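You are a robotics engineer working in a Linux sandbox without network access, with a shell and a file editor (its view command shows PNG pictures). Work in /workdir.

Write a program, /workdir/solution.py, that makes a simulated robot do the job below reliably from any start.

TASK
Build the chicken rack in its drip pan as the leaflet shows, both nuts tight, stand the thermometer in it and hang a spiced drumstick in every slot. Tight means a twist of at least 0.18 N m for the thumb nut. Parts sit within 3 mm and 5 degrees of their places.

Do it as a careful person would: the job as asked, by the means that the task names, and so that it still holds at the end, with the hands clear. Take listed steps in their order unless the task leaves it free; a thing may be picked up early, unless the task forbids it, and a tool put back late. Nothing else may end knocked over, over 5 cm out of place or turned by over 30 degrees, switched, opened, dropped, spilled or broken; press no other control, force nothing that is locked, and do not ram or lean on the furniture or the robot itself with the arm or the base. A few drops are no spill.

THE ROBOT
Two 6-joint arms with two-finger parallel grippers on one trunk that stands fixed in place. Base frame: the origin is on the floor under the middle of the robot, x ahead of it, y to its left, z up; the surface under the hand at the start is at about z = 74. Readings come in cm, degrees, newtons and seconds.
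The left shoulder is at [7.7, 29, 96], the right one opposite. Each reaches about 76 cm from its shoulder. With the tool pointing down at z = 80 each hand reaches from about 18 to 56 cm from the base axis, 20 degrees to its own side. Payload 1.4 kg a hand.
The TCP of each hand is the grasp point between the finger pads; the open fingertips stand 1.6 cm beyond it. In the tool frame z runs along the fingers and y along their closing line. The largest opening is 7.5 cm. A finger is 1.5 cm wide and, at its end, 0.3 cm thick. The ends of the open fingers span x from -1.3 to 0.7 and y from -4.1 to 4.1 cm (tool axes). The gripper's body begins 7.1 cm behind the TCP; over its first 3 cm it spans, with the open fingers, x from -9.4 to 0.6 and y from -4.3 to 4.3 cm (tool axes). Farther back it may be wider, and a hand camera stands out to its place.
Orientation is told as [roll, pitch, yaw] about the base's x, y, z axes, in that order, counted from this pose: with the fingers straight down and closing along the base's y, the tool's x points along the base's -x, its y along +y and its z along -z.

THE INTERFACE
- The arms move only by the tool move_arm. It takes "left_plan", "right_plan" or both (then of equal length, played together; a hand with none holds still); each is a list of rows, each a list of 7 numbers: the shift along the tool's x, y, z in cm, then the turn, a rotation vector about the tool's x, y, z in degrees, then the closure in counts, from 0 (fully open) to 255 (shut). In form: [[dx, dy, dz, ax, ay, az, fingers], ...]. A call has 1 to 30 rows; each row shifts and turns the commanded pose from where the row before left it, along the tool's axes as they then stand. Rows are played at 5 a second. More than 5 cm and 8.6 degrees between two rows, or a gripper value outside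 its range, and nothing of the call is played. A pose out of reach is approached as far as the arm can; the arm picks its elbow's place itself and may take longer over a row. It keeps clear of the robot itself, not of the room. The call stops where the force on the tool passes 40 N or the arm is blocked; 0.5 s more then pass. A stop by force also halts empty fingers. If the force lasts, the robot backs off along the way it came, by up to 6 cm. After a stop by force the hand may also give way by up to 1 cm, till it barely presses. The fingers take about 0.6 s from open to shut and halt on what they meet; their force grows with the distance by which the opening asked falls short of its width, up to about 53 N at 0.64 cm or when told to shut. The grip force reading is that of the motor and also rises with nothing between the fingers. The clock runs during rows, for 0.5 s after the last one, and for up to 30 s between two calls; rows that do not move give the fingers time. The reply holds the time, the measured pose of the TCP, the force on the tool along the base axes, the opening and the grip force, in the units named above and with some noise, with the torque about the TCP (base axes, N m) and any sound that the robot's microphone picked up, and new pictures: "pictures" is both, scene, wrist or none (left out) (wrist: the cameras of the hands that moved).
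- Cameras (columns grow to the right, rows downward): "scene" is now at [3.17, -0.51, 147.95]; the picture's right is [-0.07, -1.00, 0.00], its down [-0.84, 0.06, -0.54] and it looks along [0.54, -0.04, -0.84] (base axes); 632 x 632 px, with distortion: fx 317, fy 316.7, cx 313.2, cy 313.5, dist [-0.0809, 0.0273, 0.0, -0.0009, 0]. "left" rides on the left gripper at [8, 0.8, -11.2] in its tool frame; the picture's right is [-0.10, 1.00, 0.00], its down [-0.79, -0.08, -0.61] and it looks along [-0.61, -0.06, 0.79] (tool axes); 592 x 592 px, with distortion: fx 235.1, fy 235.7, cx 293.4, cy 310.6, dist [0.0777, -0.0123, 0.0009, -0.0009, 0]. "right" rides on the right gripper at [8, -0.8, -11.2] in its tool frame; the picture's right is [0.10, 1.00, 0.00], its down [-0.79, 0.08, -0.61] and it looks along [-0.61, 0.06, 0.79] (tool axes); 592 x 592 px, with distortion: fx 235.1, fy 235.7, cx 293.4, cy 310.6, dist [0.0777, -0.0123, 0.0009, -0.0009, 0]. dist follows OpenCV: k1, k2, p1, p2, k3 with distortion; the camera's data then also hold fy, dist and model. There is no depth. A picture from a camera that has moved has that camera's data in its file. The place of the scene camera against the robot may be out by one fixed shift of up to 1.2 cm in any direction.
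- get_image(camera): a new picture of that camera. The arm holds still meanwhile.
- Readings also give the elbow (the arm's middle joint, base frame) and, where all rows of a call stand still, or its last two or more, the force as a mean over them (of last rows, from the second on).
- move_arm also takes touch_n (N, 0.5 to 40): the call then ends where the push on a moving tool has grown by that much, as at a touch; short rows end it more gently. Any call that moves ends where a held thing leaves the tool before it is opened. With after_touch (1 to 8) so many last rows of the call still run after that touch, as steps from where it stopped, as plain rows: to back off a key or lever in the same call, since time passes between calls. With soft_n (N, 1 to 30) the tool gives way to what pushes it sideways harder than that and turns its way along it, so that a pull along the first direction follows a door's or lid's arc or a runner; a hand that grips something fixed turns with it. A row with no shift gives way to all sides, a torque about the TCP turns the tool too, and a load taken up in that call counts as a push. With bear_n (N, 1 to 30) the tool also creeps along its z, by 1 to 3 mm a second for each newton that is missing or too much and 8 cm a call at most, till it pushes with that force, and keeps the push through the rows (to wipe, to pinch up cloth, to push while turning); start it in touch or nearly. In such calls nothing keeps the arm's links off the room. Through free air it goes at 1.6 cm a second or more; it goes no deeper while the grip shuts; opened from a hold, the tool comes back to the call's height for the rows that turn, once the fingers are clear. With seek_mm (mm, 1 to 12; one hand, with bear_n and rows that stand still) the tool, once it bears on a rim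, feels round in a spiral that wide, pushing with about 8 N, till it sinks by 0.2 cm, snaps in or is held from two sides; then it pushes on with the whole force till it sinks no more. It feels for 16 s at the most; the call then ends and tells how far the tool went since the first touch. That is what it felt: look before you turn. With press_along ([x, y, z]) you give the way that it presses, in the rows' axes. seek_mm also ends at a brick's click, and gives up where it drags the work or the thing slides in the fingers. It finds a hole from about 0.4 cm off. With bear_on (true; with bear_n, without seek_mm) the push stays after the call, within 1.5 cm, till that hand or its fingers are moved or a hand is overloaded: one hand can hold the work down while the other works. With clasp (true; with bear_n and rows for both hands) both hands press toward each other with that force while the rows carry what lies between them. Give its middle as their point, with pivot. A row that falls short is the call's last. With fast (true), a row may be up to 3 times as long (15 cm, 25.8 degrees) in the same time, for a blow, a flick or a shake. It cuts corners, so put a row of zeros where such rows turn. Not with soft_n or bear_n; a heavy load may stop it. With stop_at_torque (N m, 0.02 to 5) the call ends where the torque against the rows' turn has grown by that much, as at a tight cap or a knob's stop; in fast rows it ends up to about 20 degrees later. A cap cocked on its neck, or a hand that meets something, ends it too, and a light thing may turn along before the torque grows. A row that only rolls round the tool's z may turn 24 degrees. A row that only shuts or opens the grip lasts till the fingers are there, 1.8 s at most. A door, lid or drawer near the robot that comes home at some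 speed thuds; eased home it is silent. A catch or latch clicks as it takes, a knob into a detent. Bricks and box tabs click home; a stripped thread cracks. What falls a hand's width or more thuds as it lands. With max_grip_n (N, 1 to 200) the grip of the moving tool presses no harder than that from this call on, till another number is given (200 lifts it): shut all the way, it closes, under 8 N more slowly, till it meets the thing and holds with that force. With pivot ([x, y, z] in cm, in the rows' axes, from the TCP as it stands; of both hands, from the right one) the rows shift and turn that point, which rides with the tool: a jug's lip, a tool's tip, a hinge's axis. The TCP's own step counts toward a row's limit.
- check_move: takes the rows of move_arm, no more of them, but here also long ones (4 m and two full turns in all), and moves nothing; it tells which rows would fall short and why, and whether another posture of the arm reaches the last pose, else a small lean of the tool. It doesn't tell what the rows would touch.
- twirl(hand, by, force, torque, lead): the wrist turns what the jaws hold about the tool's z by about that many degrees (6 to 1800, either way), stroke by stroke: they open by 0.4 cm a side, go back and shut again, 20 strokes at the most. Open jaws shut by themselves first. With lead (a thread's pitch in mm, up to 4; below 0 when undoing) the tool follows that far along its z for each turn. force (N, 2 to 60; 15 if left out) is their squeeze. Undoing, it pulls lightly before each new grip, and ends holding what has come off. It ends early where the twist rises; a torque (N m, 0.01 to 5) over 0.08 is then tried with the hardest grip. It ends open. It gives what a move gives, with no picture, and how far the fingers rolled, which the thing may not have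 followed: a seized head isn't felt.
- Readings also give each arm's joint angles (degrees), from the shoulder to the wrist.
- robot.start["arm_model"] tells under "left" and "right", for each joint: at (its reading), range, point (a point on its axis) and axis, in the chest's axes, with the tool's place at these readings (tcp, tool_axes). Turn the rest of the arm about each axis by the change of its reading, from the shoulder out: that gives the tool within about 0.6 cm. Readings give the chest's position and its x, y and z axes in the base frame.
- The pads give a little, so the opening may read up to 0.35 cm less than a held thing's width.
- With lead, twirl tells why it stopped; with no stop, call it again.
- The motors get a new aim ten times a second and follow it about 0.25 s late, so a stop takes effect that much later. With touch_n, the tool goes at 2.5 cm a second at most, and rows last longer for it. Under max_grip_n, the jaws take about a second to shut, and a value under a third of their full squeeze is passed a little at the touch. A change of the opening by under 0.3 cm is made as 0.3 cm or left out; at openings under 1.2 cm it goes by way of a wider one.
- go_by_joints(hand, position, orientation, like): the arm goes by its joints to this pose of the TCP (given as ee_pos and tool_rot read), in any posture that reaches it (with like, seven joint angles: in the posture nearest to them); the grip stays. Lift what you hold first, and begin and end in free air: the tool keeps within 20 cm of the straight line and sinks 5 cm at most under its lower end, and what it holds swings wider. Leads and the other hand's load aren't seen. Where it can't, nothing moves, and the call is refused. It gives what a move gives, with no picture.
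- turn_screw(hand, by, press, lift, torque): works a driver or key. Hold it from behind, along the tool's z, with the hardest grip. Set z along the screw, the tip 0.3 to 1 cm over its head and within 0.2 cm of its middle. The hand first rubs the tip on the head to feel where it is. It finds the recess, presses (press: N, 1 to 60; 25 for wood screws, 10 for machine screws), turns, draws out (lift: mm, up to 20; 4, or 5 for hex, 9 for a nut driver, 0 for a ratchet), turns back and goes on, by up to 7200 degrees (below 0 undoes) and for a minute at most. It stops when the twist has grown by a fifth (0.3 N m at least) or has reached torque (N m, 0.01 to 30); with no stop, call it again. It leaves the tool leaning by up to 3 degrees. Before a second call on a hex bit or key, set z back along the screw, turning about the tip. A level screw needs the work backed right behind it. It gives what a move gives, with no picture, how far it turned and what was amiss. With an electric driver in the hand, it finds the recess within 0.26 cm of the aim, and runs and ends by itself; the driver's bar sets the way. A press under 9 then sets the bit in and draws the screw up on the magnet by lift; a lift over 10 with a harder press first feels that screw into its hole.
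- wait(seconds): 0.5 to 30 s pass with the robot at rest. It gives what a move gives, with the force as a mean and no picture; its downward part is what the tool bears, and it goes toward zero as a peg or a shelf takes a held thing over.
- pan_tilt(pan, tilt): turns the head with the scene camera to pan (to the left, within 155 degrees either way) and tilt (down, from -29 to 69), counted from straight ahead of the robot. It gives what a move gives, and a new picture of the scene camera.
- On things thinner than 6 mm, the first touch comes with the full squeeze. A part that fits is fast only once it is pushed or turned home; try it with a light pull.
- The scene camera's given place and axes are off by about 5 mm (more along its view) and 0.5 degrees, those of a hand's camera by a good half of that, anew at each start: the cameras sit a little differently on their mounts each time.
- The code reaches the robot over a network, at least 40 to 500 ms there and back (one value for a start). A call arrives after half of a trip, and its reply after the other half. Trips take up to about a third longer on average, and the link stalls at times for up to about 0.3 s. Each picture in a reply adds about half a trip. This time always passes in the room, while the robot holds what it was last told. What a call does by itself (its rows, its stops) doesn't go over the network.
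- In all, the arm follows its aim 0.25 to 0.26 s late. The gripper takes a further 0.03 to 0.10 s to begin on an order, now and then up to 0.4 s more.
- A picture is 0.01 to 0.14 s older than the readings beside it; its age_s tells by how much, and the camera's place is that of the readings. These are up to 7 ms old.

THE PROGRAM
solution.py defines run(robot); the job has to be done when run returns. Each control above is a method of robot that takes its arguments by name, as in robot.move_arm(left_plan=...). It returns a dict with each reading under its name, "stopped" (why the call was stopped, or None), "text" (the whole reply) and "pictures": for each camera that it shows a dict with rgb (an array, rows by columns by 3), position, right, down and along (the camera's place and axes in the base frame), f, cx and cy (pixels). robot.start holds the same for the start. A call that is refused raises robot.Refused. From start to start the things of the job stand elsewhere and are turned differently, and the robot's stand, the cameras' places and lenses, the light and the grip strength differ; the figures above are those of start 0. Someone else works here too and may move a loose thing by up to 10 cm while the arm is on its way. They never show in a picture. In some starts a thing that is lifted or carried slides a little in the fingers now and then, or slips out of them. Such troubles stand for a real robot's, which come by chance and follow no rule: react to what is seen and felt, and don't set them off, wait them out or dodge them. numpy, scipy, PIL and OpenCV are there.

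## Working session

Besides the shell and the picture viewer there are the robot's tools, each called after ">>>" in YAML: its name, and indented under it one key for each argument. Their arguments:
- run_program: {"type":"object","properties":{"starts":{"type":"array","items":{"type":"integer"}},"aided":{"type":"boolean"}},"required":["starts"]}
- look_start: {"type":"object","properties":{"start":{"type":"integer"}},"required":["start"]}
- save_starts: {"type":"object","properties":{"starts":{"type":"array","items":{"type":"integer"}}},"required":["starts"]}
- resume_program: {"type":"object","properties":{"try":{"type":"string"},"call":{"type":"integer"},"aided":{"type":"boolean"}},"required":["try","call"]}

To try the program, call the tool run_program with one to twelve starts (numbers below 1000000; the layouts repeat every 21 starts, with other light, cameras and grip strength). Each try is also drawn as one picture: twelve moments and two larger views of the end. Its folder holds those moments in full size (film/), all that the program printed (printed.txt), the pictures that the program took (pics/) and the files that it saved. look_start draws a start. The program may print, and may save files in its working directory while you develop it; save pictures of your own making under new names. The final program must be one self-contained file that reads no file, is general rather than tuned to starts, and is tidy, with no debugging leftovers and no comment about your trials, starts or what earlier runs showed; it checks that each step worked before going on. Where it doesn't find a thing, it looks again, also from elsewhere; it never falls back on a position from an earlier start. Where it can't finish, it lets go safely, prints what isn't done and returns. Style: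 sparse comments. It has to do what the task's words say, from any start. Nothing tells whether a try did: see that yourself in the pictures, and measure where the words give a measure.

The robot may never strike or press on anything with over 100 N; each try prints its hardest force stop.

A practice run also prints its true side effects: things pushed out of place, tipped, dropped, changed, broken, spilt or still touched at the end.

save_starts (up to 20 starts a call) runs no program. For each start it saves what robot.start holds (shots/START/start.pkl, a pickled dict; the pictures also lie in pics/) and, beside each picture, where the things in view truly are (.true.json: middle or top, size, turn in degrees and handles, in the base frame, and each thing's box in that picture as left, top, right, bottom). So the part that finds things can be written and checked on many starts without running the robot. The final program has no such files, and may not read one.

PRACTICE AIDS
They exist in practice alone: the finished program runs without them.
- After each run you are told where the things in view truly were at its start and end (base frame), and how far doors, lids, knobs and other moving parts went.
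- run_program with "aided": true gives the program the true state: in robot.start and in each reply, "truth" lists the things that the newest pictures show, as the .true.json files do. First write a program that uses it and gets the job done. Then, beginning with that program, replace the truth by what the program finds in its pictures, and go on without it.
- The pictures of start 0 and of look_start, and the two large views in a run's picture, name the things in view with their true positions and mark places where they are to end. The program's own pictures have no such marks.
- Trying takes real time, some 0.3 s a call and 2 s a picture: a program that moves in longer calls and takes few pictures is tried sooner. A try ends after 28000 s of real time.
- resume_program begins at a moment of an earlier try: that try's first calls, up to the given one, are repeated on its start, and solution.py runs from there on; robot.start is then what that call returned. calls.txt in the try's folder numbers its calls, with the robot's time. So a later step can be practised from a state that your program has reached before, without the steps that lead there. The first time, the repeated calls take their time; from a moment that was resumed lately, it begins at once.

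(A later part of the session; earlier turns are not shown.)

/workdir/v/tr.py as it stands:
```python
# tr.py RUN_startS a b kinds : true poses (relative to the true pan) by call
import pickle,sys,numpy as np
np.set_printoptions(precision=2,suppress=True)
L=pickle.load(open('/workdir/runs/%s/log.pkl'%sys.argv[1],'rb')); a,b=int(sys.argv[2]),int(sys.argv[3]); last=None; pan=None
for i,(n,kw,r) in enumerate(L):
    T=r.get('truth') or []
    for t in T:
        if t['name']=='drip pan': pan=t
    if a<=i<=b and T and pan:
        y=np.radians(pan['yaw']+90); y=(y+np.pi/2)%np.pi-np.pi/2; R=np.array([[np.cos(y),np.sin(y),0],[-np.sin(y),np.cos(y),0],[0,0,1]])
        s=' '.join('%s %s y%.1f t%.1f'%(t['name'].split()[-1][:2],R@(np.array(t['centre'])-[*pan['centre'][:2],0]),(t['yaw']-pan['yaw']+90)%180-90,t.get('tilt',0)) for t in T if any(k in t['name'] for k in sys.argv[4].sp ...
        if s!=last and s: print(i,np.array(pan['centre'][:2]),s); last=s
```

```bash
cd /workdir && v/lg 048_start157 0 400 | cut -c1-220 | head -150
```

```text
 5 find leaflet 1s 0.85(76,5)
 5 find board 2s 0.84(55,-21) 0.81(56,19) 0.63(59,-21)
 5 find drumstick 1s 0.93(70,18) 0.84(69,-21) 0.62(41,-17) 0.60(48,-17)
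 5 find pan 1s 0.75(56,-2) 0.51(63,-2) 0.51(50,-2)
 5 find table 0s 0.36(69,-1) 0.18(74,-1)
 5 find rail 2s 0.76(55,36) 0.51(50,36) 0.46(59,36)
 5 find brace 2s 0.98(51,47) 0.79(46,48) 0.77(57,46)
 5 find upright 2s 0.55(43,-45) 0.53(57,-46)
 7 see l 0.86 d999
 9 see l 0.26 d99999
 11 see l 0.36 d99999999
 15 see r 0.59 d999999999
 17 see r 0.29 d999997
 20 see r 0.15 d798999
 22 see r 0.05 d998
 22 find block 2s 0.53(65,-41) 0.10(62,-12) 0.04(78,-20)
 22 find thermometer 7s 0.66(75,-35) 0.24(102,-24) 0.23(102,-42)
 22 find nut 3s 0.84(50,-44) 0.77(40,-36) 0.24(43,14) 0.24(61,-23)
 22 STEP the far upright 57.1 36.8
 25 see r 0.08 | pa 0.94 0.02/0.0
 27 see r 0.05 | pa 0.97 0.01/0.0
 30 see r 0.03 | pa 0.94 0.01/0.0
 31 jaws (0, 40) 0.27 59.0
 36 see r 0.09 | pa 0.98 0.17/0.4
 36 PLAN upright 0s right w 4.0 5.6 at [43. -46. 88.] q [-32. 13. 125. 4. 59. -33.] to [60. -1. 88.] q [32. 52. 62. 22. 111. 21.] cost 0.6 0.7 1.8
 41 see r 0.08 | up 0.93 0.01/0.1 [0.06 0.02 0.01]
 43 see r 0.13 | up 0.92 0.10/0.1 [0.05 0.03 0.03]
 45 see r 0.03 | up 0.85 0.02/0.0 [0.07 0.03 0.03]
 46 jaws (0, 200) 3.93 58.9
 48 see r 0.04 | up 0.86 0.10/0.5 [0.08 0.08 -0.03]
 56 see rl 0.07 0.14 | pa 0.88 0.07/0.1 | up 0.89 0.03/0.1 [-0.05 -0.04 -0.05]
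 59 see rl 0.07 0.12 | pa 0.77 0.01/0.0 | up 0.86 0.01/0.0 [-0.06 0.03 0.04]
 59 over [0.08 0.17 -0.01 0.08 -0.16 0.32]
 63 settle [0.08 0.17 -0.01] [0.33 0.33 0.18] [-0.14 -0. -0.06] [-0.05 -0.13 -0.03] [-0.05 -0.05 -0.02]
 64 down [0.02 0.07 -0.48 -0.13 -0.05 0.38] [1.3 0.2 -0.7] [0. 0. 1.]
 66 see rl 0.09 0.14 | pa 0.81 0.01/0.0 | up 0.92 0.01/0.1 [-0.05 -0.06 0.03]
 66 seen [-0.04 0.05 -0.57 -0.13 0.02 0.43]
 72 see rl 0.16 0.09 | pa 0.81 0.02/0.0 | up 0.91 0.19/0.5 [0.03 0.02 -0.05]
 72 left [0.05 0.04 -0.05] [0.03 0.04 -0.05] [0.04 0.04 -0.05]
 72 STEP the near upright 150.3 127.2
 72 PLAN upright 1s right w 2.2 3.8 at [57. -46. 88.] q [-8. 54. 56. 53. 136. 66.] to [33. -2. 88.] q [33. 13. 122. 16. 50. -49.] cost 0.6 0.8 2.1
 78 see r 0.09 | up 0.89 0.02/0.0 [-0.02 0.03 -0.04]
 80 see r 0.15 | up 0.92 0.02/0.0 [-0.02 0.01 -0.04]
 82 see r 0.11 | up 0.93 0.02/0.0 [-0.02 -0.01 -0.04]
 83 jaws (0, 200) 2.13 59.1
 85 see r 0.03 | up 0.93 0.09/0.3 [-0.02 -0.15 -0.05]
 88 TEXT ['heard: thud', 'stopped in row 7 (right hand): the held thing left the tool; the commanded pose is now the measured one']
 88 TROUBLE stopped in row 7 (right hand): the held thing left the tool; the commanded pose is now the measured one ['fit_upright2411', 'bring2191', '
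 94 see r 0.08 | pa 0.73 0.04/0.1 | up 0.33 0.04/0.1
 99 see r 0.11 d9999999
 102 see r 0.11 d999999998
 104 see r 0.08 d99999999
 107 see s d9999999999
 107 find upright 15s 0.57(57,5) 0.48(60,-1) 0.22(66,6) 0.19(51,12)
 111 see l 0.08 | up 0.81 0.25/2.1
 114 see l 0.10 | up 0.71 0.44/0.7
 114 STEP the near upright 237.7 269.6
 114 TROUBLE there is no grip on the upright ['fit_upright2411', 'bring2171', 'plan2054']
 118 see l 0.20 d999999
 121 see l 0.15 d9999989
 125 see l 0.26 d999998699
 128 see s d9999999999
 128 find upright 16s 0.57(57,5) 0.49(60,-1) 0.29(61,5) 0.21(68,5)
 131 see l 0.09 | up 0.89 0.51/0.9
 134 see l 0.08 | up 0.74 0.44/1.2
 134 STEP the near upright 237.7 345.8
 134 TROUBLE there is no grip on the upright ['fit_upright2411', 'bring2171', 'plan2054']
 139 see l 0.10 d99999999
 142 see l 0.14 d9999996598
 145 see l 0.10 d99999999
 148 see s d9999999999
 148 find upright 17s 0.64(57,5) 0.47(63,-2) 0.40(61,0) 0.25(54,8)
 151 see l 0.04 | up 0.77 1.22/2.7
 153 see l 0.08 | up 0.71 0.77/1.1
 156 see r 0.19 | up 0.57 1.39/9.2
 159 see r 0.08 | up 0.45 0.00/0.0
 165 see l 0.10 d9999699789
 169 see l 0.01 d999999
 173 see l 0.05 d9989898799
 176 see s d9999999989
 176 find upright 9s 0.57(57,5) 0.40(60,-0) 0.30(60,3) 0.26(53,8)
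 179 see l 0.05 | up 0.83 0.36/4.4
 181 see l 0.12 | up 0.90 0.12/0.9
 181 STEP the near upright 448.9 514.4
 181 TROUBLE there is no grip on the upright ['fit_upright2411', 'bring2171', 'plan2054']
 186 see l 0.03 d99999999
 188 see l 0.06 d99999
 191 see l 0.08 d999998999
 194 see s d9999999999
 194 find upright 19s 0.61(57,5) 0.58(60,-1) 0.42(72,6) 0.26(53,6)
 197 see l 0.10 | up 0.98 0.31/3.3
 200 see l 0.03 | up 0.79 0.06/0.2
 200 STEP the near upright 448.9 589.1
 200 TROUBLE there is no grip on the upright ['fit_upright2411', 'bring2171', 'plan2054']
 204 see l 0.04 d99999
 208 see l 0.08 d999989999
 212 see l 0.07 d99999989
 215 see s d9999999999
 215 find upright 17s 0.59(57,5) 0.50(60,-1) 0.29(64,6) 0.27(72,6)
 218 see l 0.17 | up 0.77 0.63/3.3
 221 see l 0.13 | up 0.79 0.20/0.3
 221 STEP the near upright 448.9 671.4
 221 TROUBLE there is no grip on the upright ['fit_upright2411', 'bring2171', 'plan2054']
 225 see l 0.09 d999999
 229 see l 0.04 d999999897
 232 see l 0.06 d8999999
 235 see s d9999999989
 235 find upright 16s 0.65(57,5) 0.61(60,-1) 0.34(63,6) 0.25(68,6)
 238 see l 0.02 | up 0.85 0.32/4.7
 242 see l 0.17 | up 0.77 0.19/0.3
 242 STEP the near upright 448.9 751.0
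 242 TROUBLE there is no grip on the upright ['fit_upright2411', 'bring2171', 'plan2054']
 247 see l 0.07 d99999
 251 see l 0.06 d99999499
 255 see l 0.07 d9999999
 258 see s d9999999999
 258 find upright 17s 0.57(57,5) 0.45(60,-1) 0.29(64,6) 0.26(54,8)
 261 see l 0.04 | up 0.81 0.50/3.2
 263 see l 0.13 | up 0.67 0.31/0.7
 265 STEP the near upright 448.9 837.1
 265 TROUBLE there is no grip on the upright ['fit_upright2411', 'bring2171', 'plan2054']
 268 see l 0.04 d99999
 271 see l 0.12 d99999999
 274 see l 0.05 d9999956999
 277 see s d9999999999
 277 find upright 17s 0.56(57,5) 0.52(60,-1) 0.32(62,5) 0.24(68,5)
 280 see l 0.07 | up 0.80 0.68/3.3
 283 see l 0.08 | up 0.82 0.31/0.3
 283 STEP the near upright 448.9 900.5
 283 TROUBLE there is no grip on the upright ['fit_upright2411', 'bring2171', 'plan2054']
 288 see l 0.04 d99999999
 292 see l 0.35 d999999579
 295 see l 0.08 d999999999
 298 see s d9999999999
 298 find upright 18s 0.59(57,5) 0.45(60,-1) 0.24(64,6) 0.22(70,6)
 301 see l 0.03 | up 0.80 0.18/4.7
 303 see l 0.10 | up 0.74 0.24/0.3
 303 STEP the near upright 448.9 972.2
 303 TROUBLE there is no grip on the upright ['fit_upright2411', 'bring2171', 'plan2054']
 307 see l 0.03 d9999999
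 309 see l 0.04 d9999999
 312 see l 0.04 d99995798
 315 see s d9999999999
 315 find upright 18s 0.63(60,-1) 0.63(57,5) 0.30(53,6) 0.29(61,4)
 318 see l 0.16 | up 0.84 1.07/3.3
 321 see l 0.04 | up 0.82 0.94/1.7
 321 STEP the near upright 448.9 1045.2
 321 TROUBLE there is no grip on the upright ['fit_upright2411', 'bring2171', 'plan2054']
 325 see l 0.08 d999999
 329 see l 0.04 d99997699
```

```bash
cd /workdir; ls runs | tail -30; ls runs/048_start157 runs/048_start157/film | head -50; python v/tr.py 048_start157 80 100 upright,pan
```

```text
046_start149
046_start150
046_start153
046_start157
046_start168
046_start170
046_start174
046_start88
047_start107
047_start114
047_start142
047_start149
047_start153
047_start157
047_start163
047_start170
047_start171
047_start174
047_start186
047_start88
048_start107
048_start114
048_start141
048_start153
048_start157
048_start161
048_start186
048_start72
048_start75
048_start88
runs/048_start157:
calls.txt
ck114.pkl
ck134.pkl
ck181.pkl
ck200.pkl
ck22.pkl
ck221.pkl
ck242.pkl
ck265.pkl
ck283.pkl
ck303.pkl
ck321.pkl
ck342.pkl
ck362.pkl
ck381.pkl
ck72.pkl
dbg.txt
film
film.png
log.pkl
pics
printed.txt
solution.py

runs/048_start157/film:
00_0s.png
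01_57s.png
02_110s.png
03_202s.png
04_311s.png
05_465s.png
06_616s.png
07_717s.png
08_841s.png
09_1010s.png
10_1167s.png
11_1348s.png
80 [46.3 -1.8] pa [ 0.  0. 75.] y0.0 t0.0 up [13.42 -0.   82.6 ] y0.0 t0.0 up [  8.57 -44.81  82.2 ] y6.0 t0.0
84 [46.3 -1.8] pa [ 0.  0. 75.] y0.0 t0.0 up [13.42 -0.   82.6 ] y0.0 t0.0 up [  8.37 -44.7   85.4 ] y6.0 t0.0
85 [46.3 -1.8] pa [ 0.  0. 75.] y0.0 t0.0 up [13.42 -0.   82.6 ] y0.0 t0.0 up [  8.37 -44.7   85.4 ] y6.0 t1.0
86 [46.3 -1.8] pa [ 0.  0. 75.] y0.0 t0.0 up [13.42 -0.   82.6 ] y0.0 t0.0 up [  5.94 -37.66  90.  ] y21.0 t7.0
87 [46.3 -1.8] pa [ 0.  0. 75.] y0.0 t0.0 up [13.42 -0.   82.6 ] y0.0 t0.0 up [  1.54  -5.09 115.8 ] y-58.0 t25.0
88 [46.3 -1.8] pa [ 0.  0. 75.] y0.0 t0.0 up [21.51 -0.43 76.3 ] y0.0 t95.0 up [19.52  5.59 77.2 ] y14.0 t104.0
89 [46.3 -1.6] pa [ 0.  0. 75.] y0.0 t0.0 up [21.46 -1.3  75.9 ] y-3.0 t97.0 up [18.83  5.5  76.2 ] y-1.0 t98.0
```

```bash
cd /workdir && cat src/k_carry.py src/i_grasp.py
```

```text
# ---------------------------------------------------------------- taking and putting down

LIFT = 3.5
STALK = {'drumstick': SHANK, 'thermometer': -3}
SQUEEZE = {'drumstick': 18, 'thermometer': 30, 'nut': 30, 'pan': 40}
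Hop = collections.namedtuple('Hop', 'cost thing arm grip take give way')


def cheapest(hops):
    return min(hops, key=lambda hop: hop.cost, default=None)


def from_above(T):
    return [shifted(T, LIFT * Z), T]


class Carrier(Observer):
    hop = home = None

    def options(self, thing, way, slack, keys=None):
        grips = GRIPS[thing.kind]
        return {(arm, i): reach for arm in self.arms.values() for i, reach in reaches(
            arm, thing, way, slack, {i: g for i, g in enumerate(grips) if keys is None or (arm, i) in keys}).items()}

    def pickups(self, thing):
        """The ways to take a thing; the stalk of a far one may be met askew, as the closing fingers turn it."""
        T = self.world.pose(thing)
        found = (self.options(thing, from_above(T), 1.6) or self.options(thing, from_above(T), 0.9)
                 or self.options(thing, from_above(shifted(T, 0.8 * (thing.parent is self.pan) * Z)), 1.2))
        if thing.kind in STALK and len(found) < 8:
            point = STALK[thing.kind] * Z
            keys = {(arm, i) for arm in self.arms.values() for i, grip in enumerate(GRIPS[thing.kind])
                    if norm(apply(grip.pose, PAD) - point) < 0.5}
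            for skew in (15, -15, 30, -30, 45, -45):
                turned = pose(apply(T, point), Rz(skew) @ T[:3, :3]) @ pose(-point)
                for key, reach in self.options(thing, from_above(turned), 1.6 + abs(skew) / 15, keys).items():
                    reach = reach._replace(cost=reach.cost + abs(skew) / 25, spin=inv(T) @ turned @ reach.spin)
                    found[key] = min(reach, found.get(key, reach), key=lambda r: r.cost)
        return found

    @staticmethod
    def hops(thing, starts, ends, way):
        grips = GRIPS[thing.kind]
        return [Hop(take.cost + ends[arm, i].cost + grips[i].cost, thing, arm, grips[i], take, ends[arm, i], way)
                for (arm, i), take in starts.items() if (arm, i) in ends]

    def detour(self, thing, starts, ends):
        """A hop to a free place; if possible, one from which the next hop reaches the end."""
        T = self.world.pose(thing)
        rests = KINDS[thing.kind][2]
        rests = [rests[0], max(rests, key=lambda rest: rest[2, :3] @ T[2, :3])]
        found, good = [], 0
        for place in itertools.islice(resting_places(self.world, thing, rests), 150 * bool(starts)):
            way = from_above(place)
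            onward = cheapest(self.hops(thing, self.options(thing, way, 1.6, ends), ends, way))
            if found and not onward:
                continue
            hop = cheapest(self.hops(thing, starts, self.options(thing, way, 1.0, starts), way))
            if hop:
                cost = max(hop.cost, onward.cost) + 0.5 * onward.cost if onward else 99
                found.append(hop._replace(cost=cost + 1 + norm(gap(T, place)[:3]) / 40))
                good += bool(onward)
            if good == 8:
                break
        return found

    def make_way(self, thing):
        """Hops that set the block aside for a while, if it is the block that keeps the hand from a thing."""
        block = self.world.one('block')
        if thing is block or not block.known:
            return []
        block.known = False
        hindered = bool(self.pickups(thing))
        block.known = True
        if not hindered:
            return []
        if self.home is None:
            self.home = self.world.pose(block)
        starts, T = self.pickups(block), self.world.pose(thing)
        return [hop._replace(cost=hop.cost - min(norm(gap(T, hop.way[-1])[:3]), 32) / 3)
                for hop in self.detour(block, starts, starts)]

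    def put_back(self):
        self.bring('block', lambda: from_above(self.home))
        self.set_down()
        if norm(gap(self.home, self.world.pose(self.world.one('block'))) / np.repeat([2, 15], 3)) > 1:
            raise Trouble('the block is not back in its place')
        self.home = None

    def plan(self, things, way):
        """The best first hop toward the end of the way, for any one of the things."""
        ends = self.options(things[0], way, 1.0)
        if not ends:
            raise Trouble('the place of the %s is out of reach' % things[0].kind)
        starts = {t: self.pickups(t) for t in things}
        hops = [hop for t in things for hop in self.hops(t, starts[t], ends, way)]
        for t in sorted(things, key=lambda t: -len(starts[t])):
            if not hops or cheapest(hops).cost > 9:
                hops += self.detour(t, starts[t], ends)
        hops = hops or self.make_way(things[0])
        if not hops:
            things[0].lost = True
            raise Trouble('there is no grip on the %s' % things[0].kind)
        return cheapest(hops)

    def replan(self, way, swing=np.eye(4), raised=0.0):
        """The hop along that way with the grip as it is now, if there is one."""
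        hop, clear = self.hop, [shifted(T, raised * Z) for T in way]
        grips = {0: hop.grip._replace(pose=inv(swing @ hop.thing.local))}
        give = (reaches(hop.arm, hop.thing, clear, 1.0, grips) or reaches(hop.arm, hop.thing, clear, 2.2, grips)).get(0)
        if give:
            self.world.respin(hop.thing, inv(give.spin))
            self.hop = hop._replace(give=give, way=way)
        return give

    def slid(self, before):
        return norm(gap(before, self.hop.thing.local) / np.repeat([1, 12], 3)) > 0.6

    def aim(self, T):
        return T @ inv(self.hop.thing.local)

    def miss(self, T, tip=(0, 0, 0)):
        return gap(T, self.world.pose(self.hop.thing), tip)

    def take(self, hop):
        world, arm, thing = self.world, hop.arm, hop.thing

        def target(back):
            return shifted(world.pose(thing) @ hop.take.spin @ hop.grip.pose, back * hop.take.away)

        self.park(self.arms[arm.other])
        arm.jaws(hop.take.opening)
        arm.travel(arm.solve(target(BACK)))
        self.confirm([arm.hand], thing)
        arm.glide(target(2.2))
        self.confirm([arm.hand], thing)
        arm.settle(target(2.2), PAD, (0.25, 0.25, 0.4, 2, 2, 2))
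        arm.glide(target(0))
        self.confirm([arm.hand], thing)
        arm.settle(target(0), PAD, (0.12, 0.12, 0.12, 1, 1, 1))
        if norm(gap(target(0), arm.tool, PAD)[:3]) > 0.7:
            raise Trouble('the hand does not get to the %s' % thing.kind)
        arm.jaws(0, SQUEEZE.get(thing.kind, 200))
        if not -0.55 < arm.width - hop.grip.width < 0.3 + (thing.kind == 'drumstick'):
            thing.lost = True
            arm.jaws(hop.take.opening)
            raise Trouble('the fingers missed the %s' % thing.kind)
        skew = min(angle(hop.take.spin[:3, 2], Z), 50) / 8 * (thing.kind in STALK)
        world.hand_over(thing, arm.hand)
        world.respin(thing, hop.take.spin @ inv(hop.give.spin))
        play = np.array([0.04, 0.15, 0.04, 1, 0.5, 1]) * (1 + skew)
        world.loosen(thing, play, arm.tool[:3, :3], apply(arm.tool, PAD))
        middle = apply(hop.give.spin @ hop.grip.pose, PAD)
        world.assume(thing, lambda T: apply(T, middle)[1:2], [0.04])
        arm.expect(MASS[thing.kind])
        self.hop = hop

    def let_go(self, parent=None):
        hop, arm = self.hop, self.hop.arm
        arm.press(0 * Z)
        self.world.hand_over(hop.thing, parent)
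        self.hop = None
        arm.jaws(max(hop.give.opening, arm.width + 0.9))
        arm.shift(BACK * hop.give.away)
        return hop.thing

    def set_down(self, swing=np.eye(4)):
        world, arm, thing, (above, place) = self.world, self.hop.arm, self.hop.thing, self.hop.way
        arm.travel(arm.solve(self.aim(above) @ inv(swing)))
        planned = swing @ thing.local
        self.look([arm.hand], thing)
        if self.slid(planned) and not self.replan(self.hop.way):
            thing.local = planned
        arm.glide(self.aim(shifted(place, 0.4 * Z)))
        arm.dip(self.miss(place)[2] + 0.15, thing.local[:3, 3])
        self.let_go()
        world.put(thing, shifted(place, gap(place, thing.local)[:3] * [1, 1, 0]), lying(0.3, 3))
        self.confirm([arm.hand], thing)

    def draw_near(self):
        """Slides a thing that is only held askew to where it can be taken well."""
        world, arm, thing = self.world, self.hop.arm, self.hop.thing
        T = world.pose(thing)
        ways = [-8 * Rz(a) @ X for a in sorted(range(-40, 41, 10), key=abs)]
        way = max(ways, key=lambda way: min(1.5, room_for(world, thing, shifted(T, way))))
        with contextlib.suppress(Dropped):
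            arm.glide(shifted(arm.tool, way + 0.2 * Z), push=0 * Z)
        self.let_go()
        self.seek(thing)

    def discard(self):
        """Sets down what is held at any free place; if need be, it swings level in the fingers as it lands."""
        thing = self.hop.thing
        here, rests = self.world.pose(thing), KINDS[thing.kind][2]
        places = [T for some in (rests[:1], rests) for T in sorted(
            itertools.islice(resting_places(self.world, thing, some), 100), key=lambda T: norm(gap(here, T)[:3]))]
        for lean, raised, T in itertools.product((0, 20, -20, 40, -40, 60, -60), (0, 0.7), places):
            swing = pose(PAD, Ry(lean)) @ pose(-PAD)
            if self.replan([shifted(T, (LIFT + thing.shape.extent * abs(swing[0, 2])) * Z), T], swing, raised):
                return self.set_down(swing)
        raise Trouble('there is no place for the %s' % thing.kind)

    def candidates(self, kind, goal):
        """The loose things for a place: one that is in it already, else those on its side of the pan, else all."""
        world = self.world
        loose = [t for t in world.all(kind) if not t.done]
        if not any(t.known for t in loose):
            self.seek(loose[0])
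        loose, across = [t for t in loose if t.known], inv(world.pose(self.pan))[1]
        return ([t for t in loose if norm(gap(world.pose(t), goal)[:3]) < 3]
                or [t for t in loose if (across @ goal)[3] * np.sign(across @ world.pose(t))[3] > 2] or loose)

    def bring(self, kind, way):
        """Brings a loose thing of that kind to the start of a way, changing the grip on the table where needed."""
        for _ in range(6):
            if self.hop and not (self.hop.thing.kind == kind and self.replan(way())):
                self.discard()
            if not self.hop:
                stations = way()
                hop = self.plan(self.candidates(kind, stations[-1]), stations)
                self.take(hop)
                if kind == 'drumstick' and angle(hop.take.spin[:3, 2], Z) > 20:
                    self.draw_near()
                    continue
                inside = norm(self.miss(stations[-1])[:3]) < 3
                hop.arm.shift((1.8 if inside else LIFT) * Z)
                for T in stations[-2::-1] if inside and kind in STALK else ():
                    hop.arm.shift(-self.miss(T)[:3])
                if inside and kind == 'brace' and hop.way is stations:
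                    hop.arm.glide(self.aim(stations[-2]), point=hop.thing.local[:3, 3])
                taken = hop.thing.local
                self.confirm([hop.arm.hand], hop.thing)
                if self.slid(taken) and not self.replan(hop.way):
                    continue
                if hop.way is not stations:
                    self.set_down()
                    continue
            arm = self.hop.arm
            if norm(self.miss(way()[-2]) / np.repeat([1, 8], 3)) > 2.8:
                arm.travel(arm.solve(self.aim(way()[0])))
            return arm
        raise Trouble('no grip on the %s leads to its place' % kind)

    def withdraw(self, arm):
        """Takes the hand out of a tight spot."""
        if arm.load:
            way = self.hop.way
            distances = [norm(self.miss(T)[:3]) for T in way]
            if min(distances) < 3:
                for T in way[:max(1, np.argmin(distances))][::-1]:
                    arm.glide(self.aim(T), push=0 * Z)
        elif arm.clearance([arm.q])[0] < 1.5:
            if arm.closure == 255:
                arm.jaws(arm.width + 1.2)
            ways = [share * Z - (1 - share) * arm.tool[:3, 2] for share in (0, 0.5, 1)]
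            goals = np.array([shifted(arm.tool, 3 * unit(way)) for way in ways])
            Q = arm.solve(goals)
            arm.glide(goals[np.argmax(arm.clearance(Q) + np.minimum(spare(Q).min(1), 0))], push=0 * Z)

    def recover(self, dropped, afresh):
        """After trouble: frees the hands, and finds what has fallen or been moved."""
        world = self.world
        if self.hop:
            arm, thing, width = self.hop.arm, self.hop.thing, self.hop.grip.width
            with contextlib.suppress(Dropped):
                arm.play([], 2)
            empty = arm.width < min(width - 0.6, 0.25) or width < 0.6 and (dropped or thing.lost)
            if empty or arm.closure < 255 or thing is self.pan:
                placed = thing is not self.pan and norm(gap(world.pose(self.pan), world.pose(thing))[:2] / (16, 8)) < 1
                world.hand_over(thing, self.pan if placed else None)
                thing.lost, self.hop = True, None
        for arm in self.arms.values():
            arm.mishaps.append(arm.q)
            with contextlib.suppress(Trouble):
                self.withdraw(arm)
        if self.hop and self.hop.thing.lost:
            thing, thing.lost = self.hop.thing, False
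            seen = world.follow([self.picture(self.hop.arm.hand)], [thing], [0.5, 1, 1.5, 2] * 6)
            afresh |= seen.get(thing, 1) < SEEN + 0.1
        for thing in world.things:
            if thing.lost:
                self.seek(thing)
        if self.hop and afresh:
            self.discard()

# ---------------------------------------------------------------- choosing grips

BACK = 4.5
Grip = collections.namedtuple('Grip', 'pose width cost')
Reach = collections.namedtuple('Reach', 'cost spin away opening')


def fan(point, closing, width, depths, cost, angles=range(0, 360, 8)):
    """Grips on one point from all sides; a depth says how far beyond the TCP that point lies."""
    first = -X if closing[2] else -Z
    for a in angles:
        z = turn(a * closing) @ first
        for y in (closing, -closing) if point[0] or point[1] else (closing,):
            for k, depth in enumerate(depths):
                yield Grip(pose(np.array(point) - depth * z, np.c_[np.cross(y, z), y, z]), width, cost + 0.4 * k)


GRIPS = {kind: [grip for line in lines for grip in fan(*line)] for kind, lines in {
    'pan': [((15.75, 0, 1.5), X, 0.3, [1.1], 0)] + [((x, 7.75, 1.5), Y, 0.3, [1.1], 1) for x in (-9, 0, 9)],
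    'upright': [((0, 0, 13.7), Y, 4.0, [0], 0.5, range(-80, 25, 8)),
                ((0, 0, 13.7), X, 2.2, [0], 0.7, range(-80, 25, 8)),
                ((0, 0, 14.6), Y, 4.0, [0.5], 3), ((0, 0, 14.6), X, 2.2, [0.5], 3),
                ((0, 0, 11.5), Y, 2.2, [0.5], 0), ((0, 0, 11.5), X, 1.0, [0.5], 0), ((0, 0, 6), Y, 2.2, [0.7], 0)],
    'brace': [((x, 0, 0.1), Y, 1.2, [1.1, 1.3], x / 3) for x in (0, 3, 6, 9)],
    'rail': [((x, 0, 1.2), Y, 0.8, [0.9, 1.2], x / 2 - 1.5) for x in (3, 5.5, 8)]
    + [((0, 0, 1.4), Y, 2.0, [0.8, 1.1], 1)],
    'nut': [((0, 0, 1.2), Y, 2.85, [0.8, 1.1], 0, range(0, 360, 4))],
    'thermometer': [((0, 0, 3.55), Y, 3.6, [0.8], 0), ((1.1, 0, 3.55), Z, 1.2, [1.1], 2)]
    + [((0, 0, z), Y, 0.34, [1.0], 2 - z / 3) for z in (1.5, -1, -3)],
    'drumstick': [((0, 0, KNOB), Y, 2.25, [0.8], 0), ((0, 0, SHANK), Y, 1.25, [0.9], 2)],
    'block': [((0, 0, z), closing, 5.0, [0.7], 2 * z - 6) for z in (3, 4) for closing in (X, Y, -X, -Y)],
}.items()}


def spins(kind, T):
    """The turns that make no difference to a thing."""
    if kind == 'block':
        return [pose()]
    if kind in ROUND:
        level = heading(T[2, :2])
        return [pose(R=Rz(level + a)) for a in range(0, 360, 12)]
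    return [pose(R=Rz(a) @ Rx(b)) for a in (0, 180) for b in ((0, 90, 180, 270) if kind == 'brace' else (0,))]


def strain(q):
    """A cost for postures near the joints' ends, where nothing is left for corrections."""
    tight = np.maximum(1 - spare(q) / [10, 10, 20, 10, 25, 15], 0)
    return 3 * (tight ** 2).sum(-1) + ramp(q[..., 2], STRETCHED + 4, STRETCHED - 6)


def reaches(arm, thing, way, slack, grips):
    """For each of the grips with which the arm can lead the thing along a way and let go, how best to do it."""
    if not grips:
        return {}
    T, carried = way[-1], np.array(way[:-1]) @ inv(way[-1])
    names, grips, turns = list(grips), list(grips.values()), np.array(spins(thing.kind, T))
    which = np.array(list(itertools.product(range(len(grips)), range(len(turns)))))
    tools = T @ turns[which[:, 1]] @ np.array([g.pose for g in grips])[which[:, 0]]
    keep = np.flatnonzero(tools[:, 2, 2] < 0.2)
    keep = np.repeat(keep[spare(arm.solve(tools[keep])).min(1) > 0], 3)
    which, tools = which[keep], tools[keep]
    back, across = -tools[:, :3, 2], tools[:, :3, 1]
    share = np.resize([0.5, 0, 1], len(keep))[:, None]
    away = unit((1 - share) * back + share * unit(Z - across[:, 2:] * across + 0.1 * back))
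    stations = np.repeat(tools[:, None], 3 + len(carried), 1)
    stations[:, :3, :3, 3] += away[:, None] * [[0], [BACK / 2], [BACK]]
    stations[:, 3:] = carried @ stations[:, 3:]
    Q = arm.solve(stations)
    widths, best = np.array([g.width for g in grips])[which[:, 0]], {}
    for width in np.unique(widths):
        rows = np.flatnonzero((widths == width) & (spare(Q).min((1, 2)) > 0))
        balls, room = gripper_shape(round(width + slack, 1)).balls, np.full(len(rows), 2.5)
        for k in range(Q.shape[1]):
            if len(rows):
                free = arm.clearance(Q[rows, k], width + slack, [thing], apart=0, enough=2.5) - 0.6 * (k == 2)
                if k < 3:
                    M = inv(T) @ stations[rows, k]
                    P = balls[:, :3] @ M[:, :3, :3].transpose(0, 2, 1) + M[:, None, :3, 3]
                    own = thing.shape.distance(P.reshape(-1, 3), np.tile(balls[:, 3] + 1, len(rows)))
                    own = (own.reshape(len(rows), -1) - balls[:, 3]).min(1)
                    free = np.minimum(free, np.maximum(own, 5 * own - 2.2))
                room = np.minimum(room, free)
                rows, room = rows[room > 0.5], room[room > 0.5]
        costs = strain(Q[rows]).max(1, initial=0) + 0.8 / room + 4 * across[rows, 2] ** 2 + 0.5 * (1 - back[rows, 2])
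        for row, cost in zip(rows, costs + arm.wariness(Q[rows, 0])):
            i, k = which[row]
            if names[i] not in best or cost < best[names[i]].cost - 0.02:
                best[names[i]] = Reach(cost, turns[k], away[row], width + slack)
    return best


def sweep(arm, nut, centre, grip, elbow=0):
    """The widest range of headings, high to low, through which the arm can turn a nut with that grip."""
    headings = np.arange(0, 360, 4)
    Q = arm.solve(np.array([pose(centre, R) for R in Rz(headings)]) @ grip)
    free, clear = (spare(Q) > [3, 3, 7, 3, 12, 5]).all(1) & (Q[:, 2] > elbow), np.ones(len(Q), bool)
    if free.any():
        clear[free] = arm.clearance(Q[free], 4.2, [nut], apart=0, enough=1) > 0.45
    free &= clear & np.roll(clear, 1) & np.roll(clear, -1)
    steps, i = max((np.roll(free, -i).argmin() - 1, i) for i in range(len(free)))
    return headings[i] + 4 * steps, headings[i]


def room_for(world, thing, T):
    """The least room between a thing in that pose and what else stands on the ground."""
    P, r = apply(T, thing.shape.balls[:, :3]), thing.shape.balls[:, 3]
    below = ('table', 'board') if (P[:, 2] - r).min() > TABLE + 0.6 else ('table',)
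    others = [t for t in world.things if t.known and thing not in (t, t.parent) and t.kind not in below]
    return min((t.shape.distance(apply(inv(world.pose(t)), P), r + 5) - r).min() for t in others)


def resting_places(world, thing, rests):
    """Free places on the table, or for food on a board, in random order."""
    rng, balls = world.rng, thing.shape.balls
    for k in range(9000):
        T = pose((rng.uniform(23, 58), rng.uniform(-55, 50), TABLE), Rz(rng.uniform(0, 360))) @ rests[k % len(rests)]
        P = apply(T, balls[:, :3])
        feet = (P[P[:, 2] - balls[:, 3] < TABLE + 0.4, None] + 1.3 * circle(6)).reshape(-1, 3)
        height = BOARD if thing.kind == 'drumstick' and k < 7000 else 0
        if on_table(world, np.r_[P, feet], 3).all() and (ground(world, feet) == TABLE + height).all():
            if room_for(world, thing, shifted(T, height * Z)) > 2.2:
                yield shifted(T, height * Z)
```

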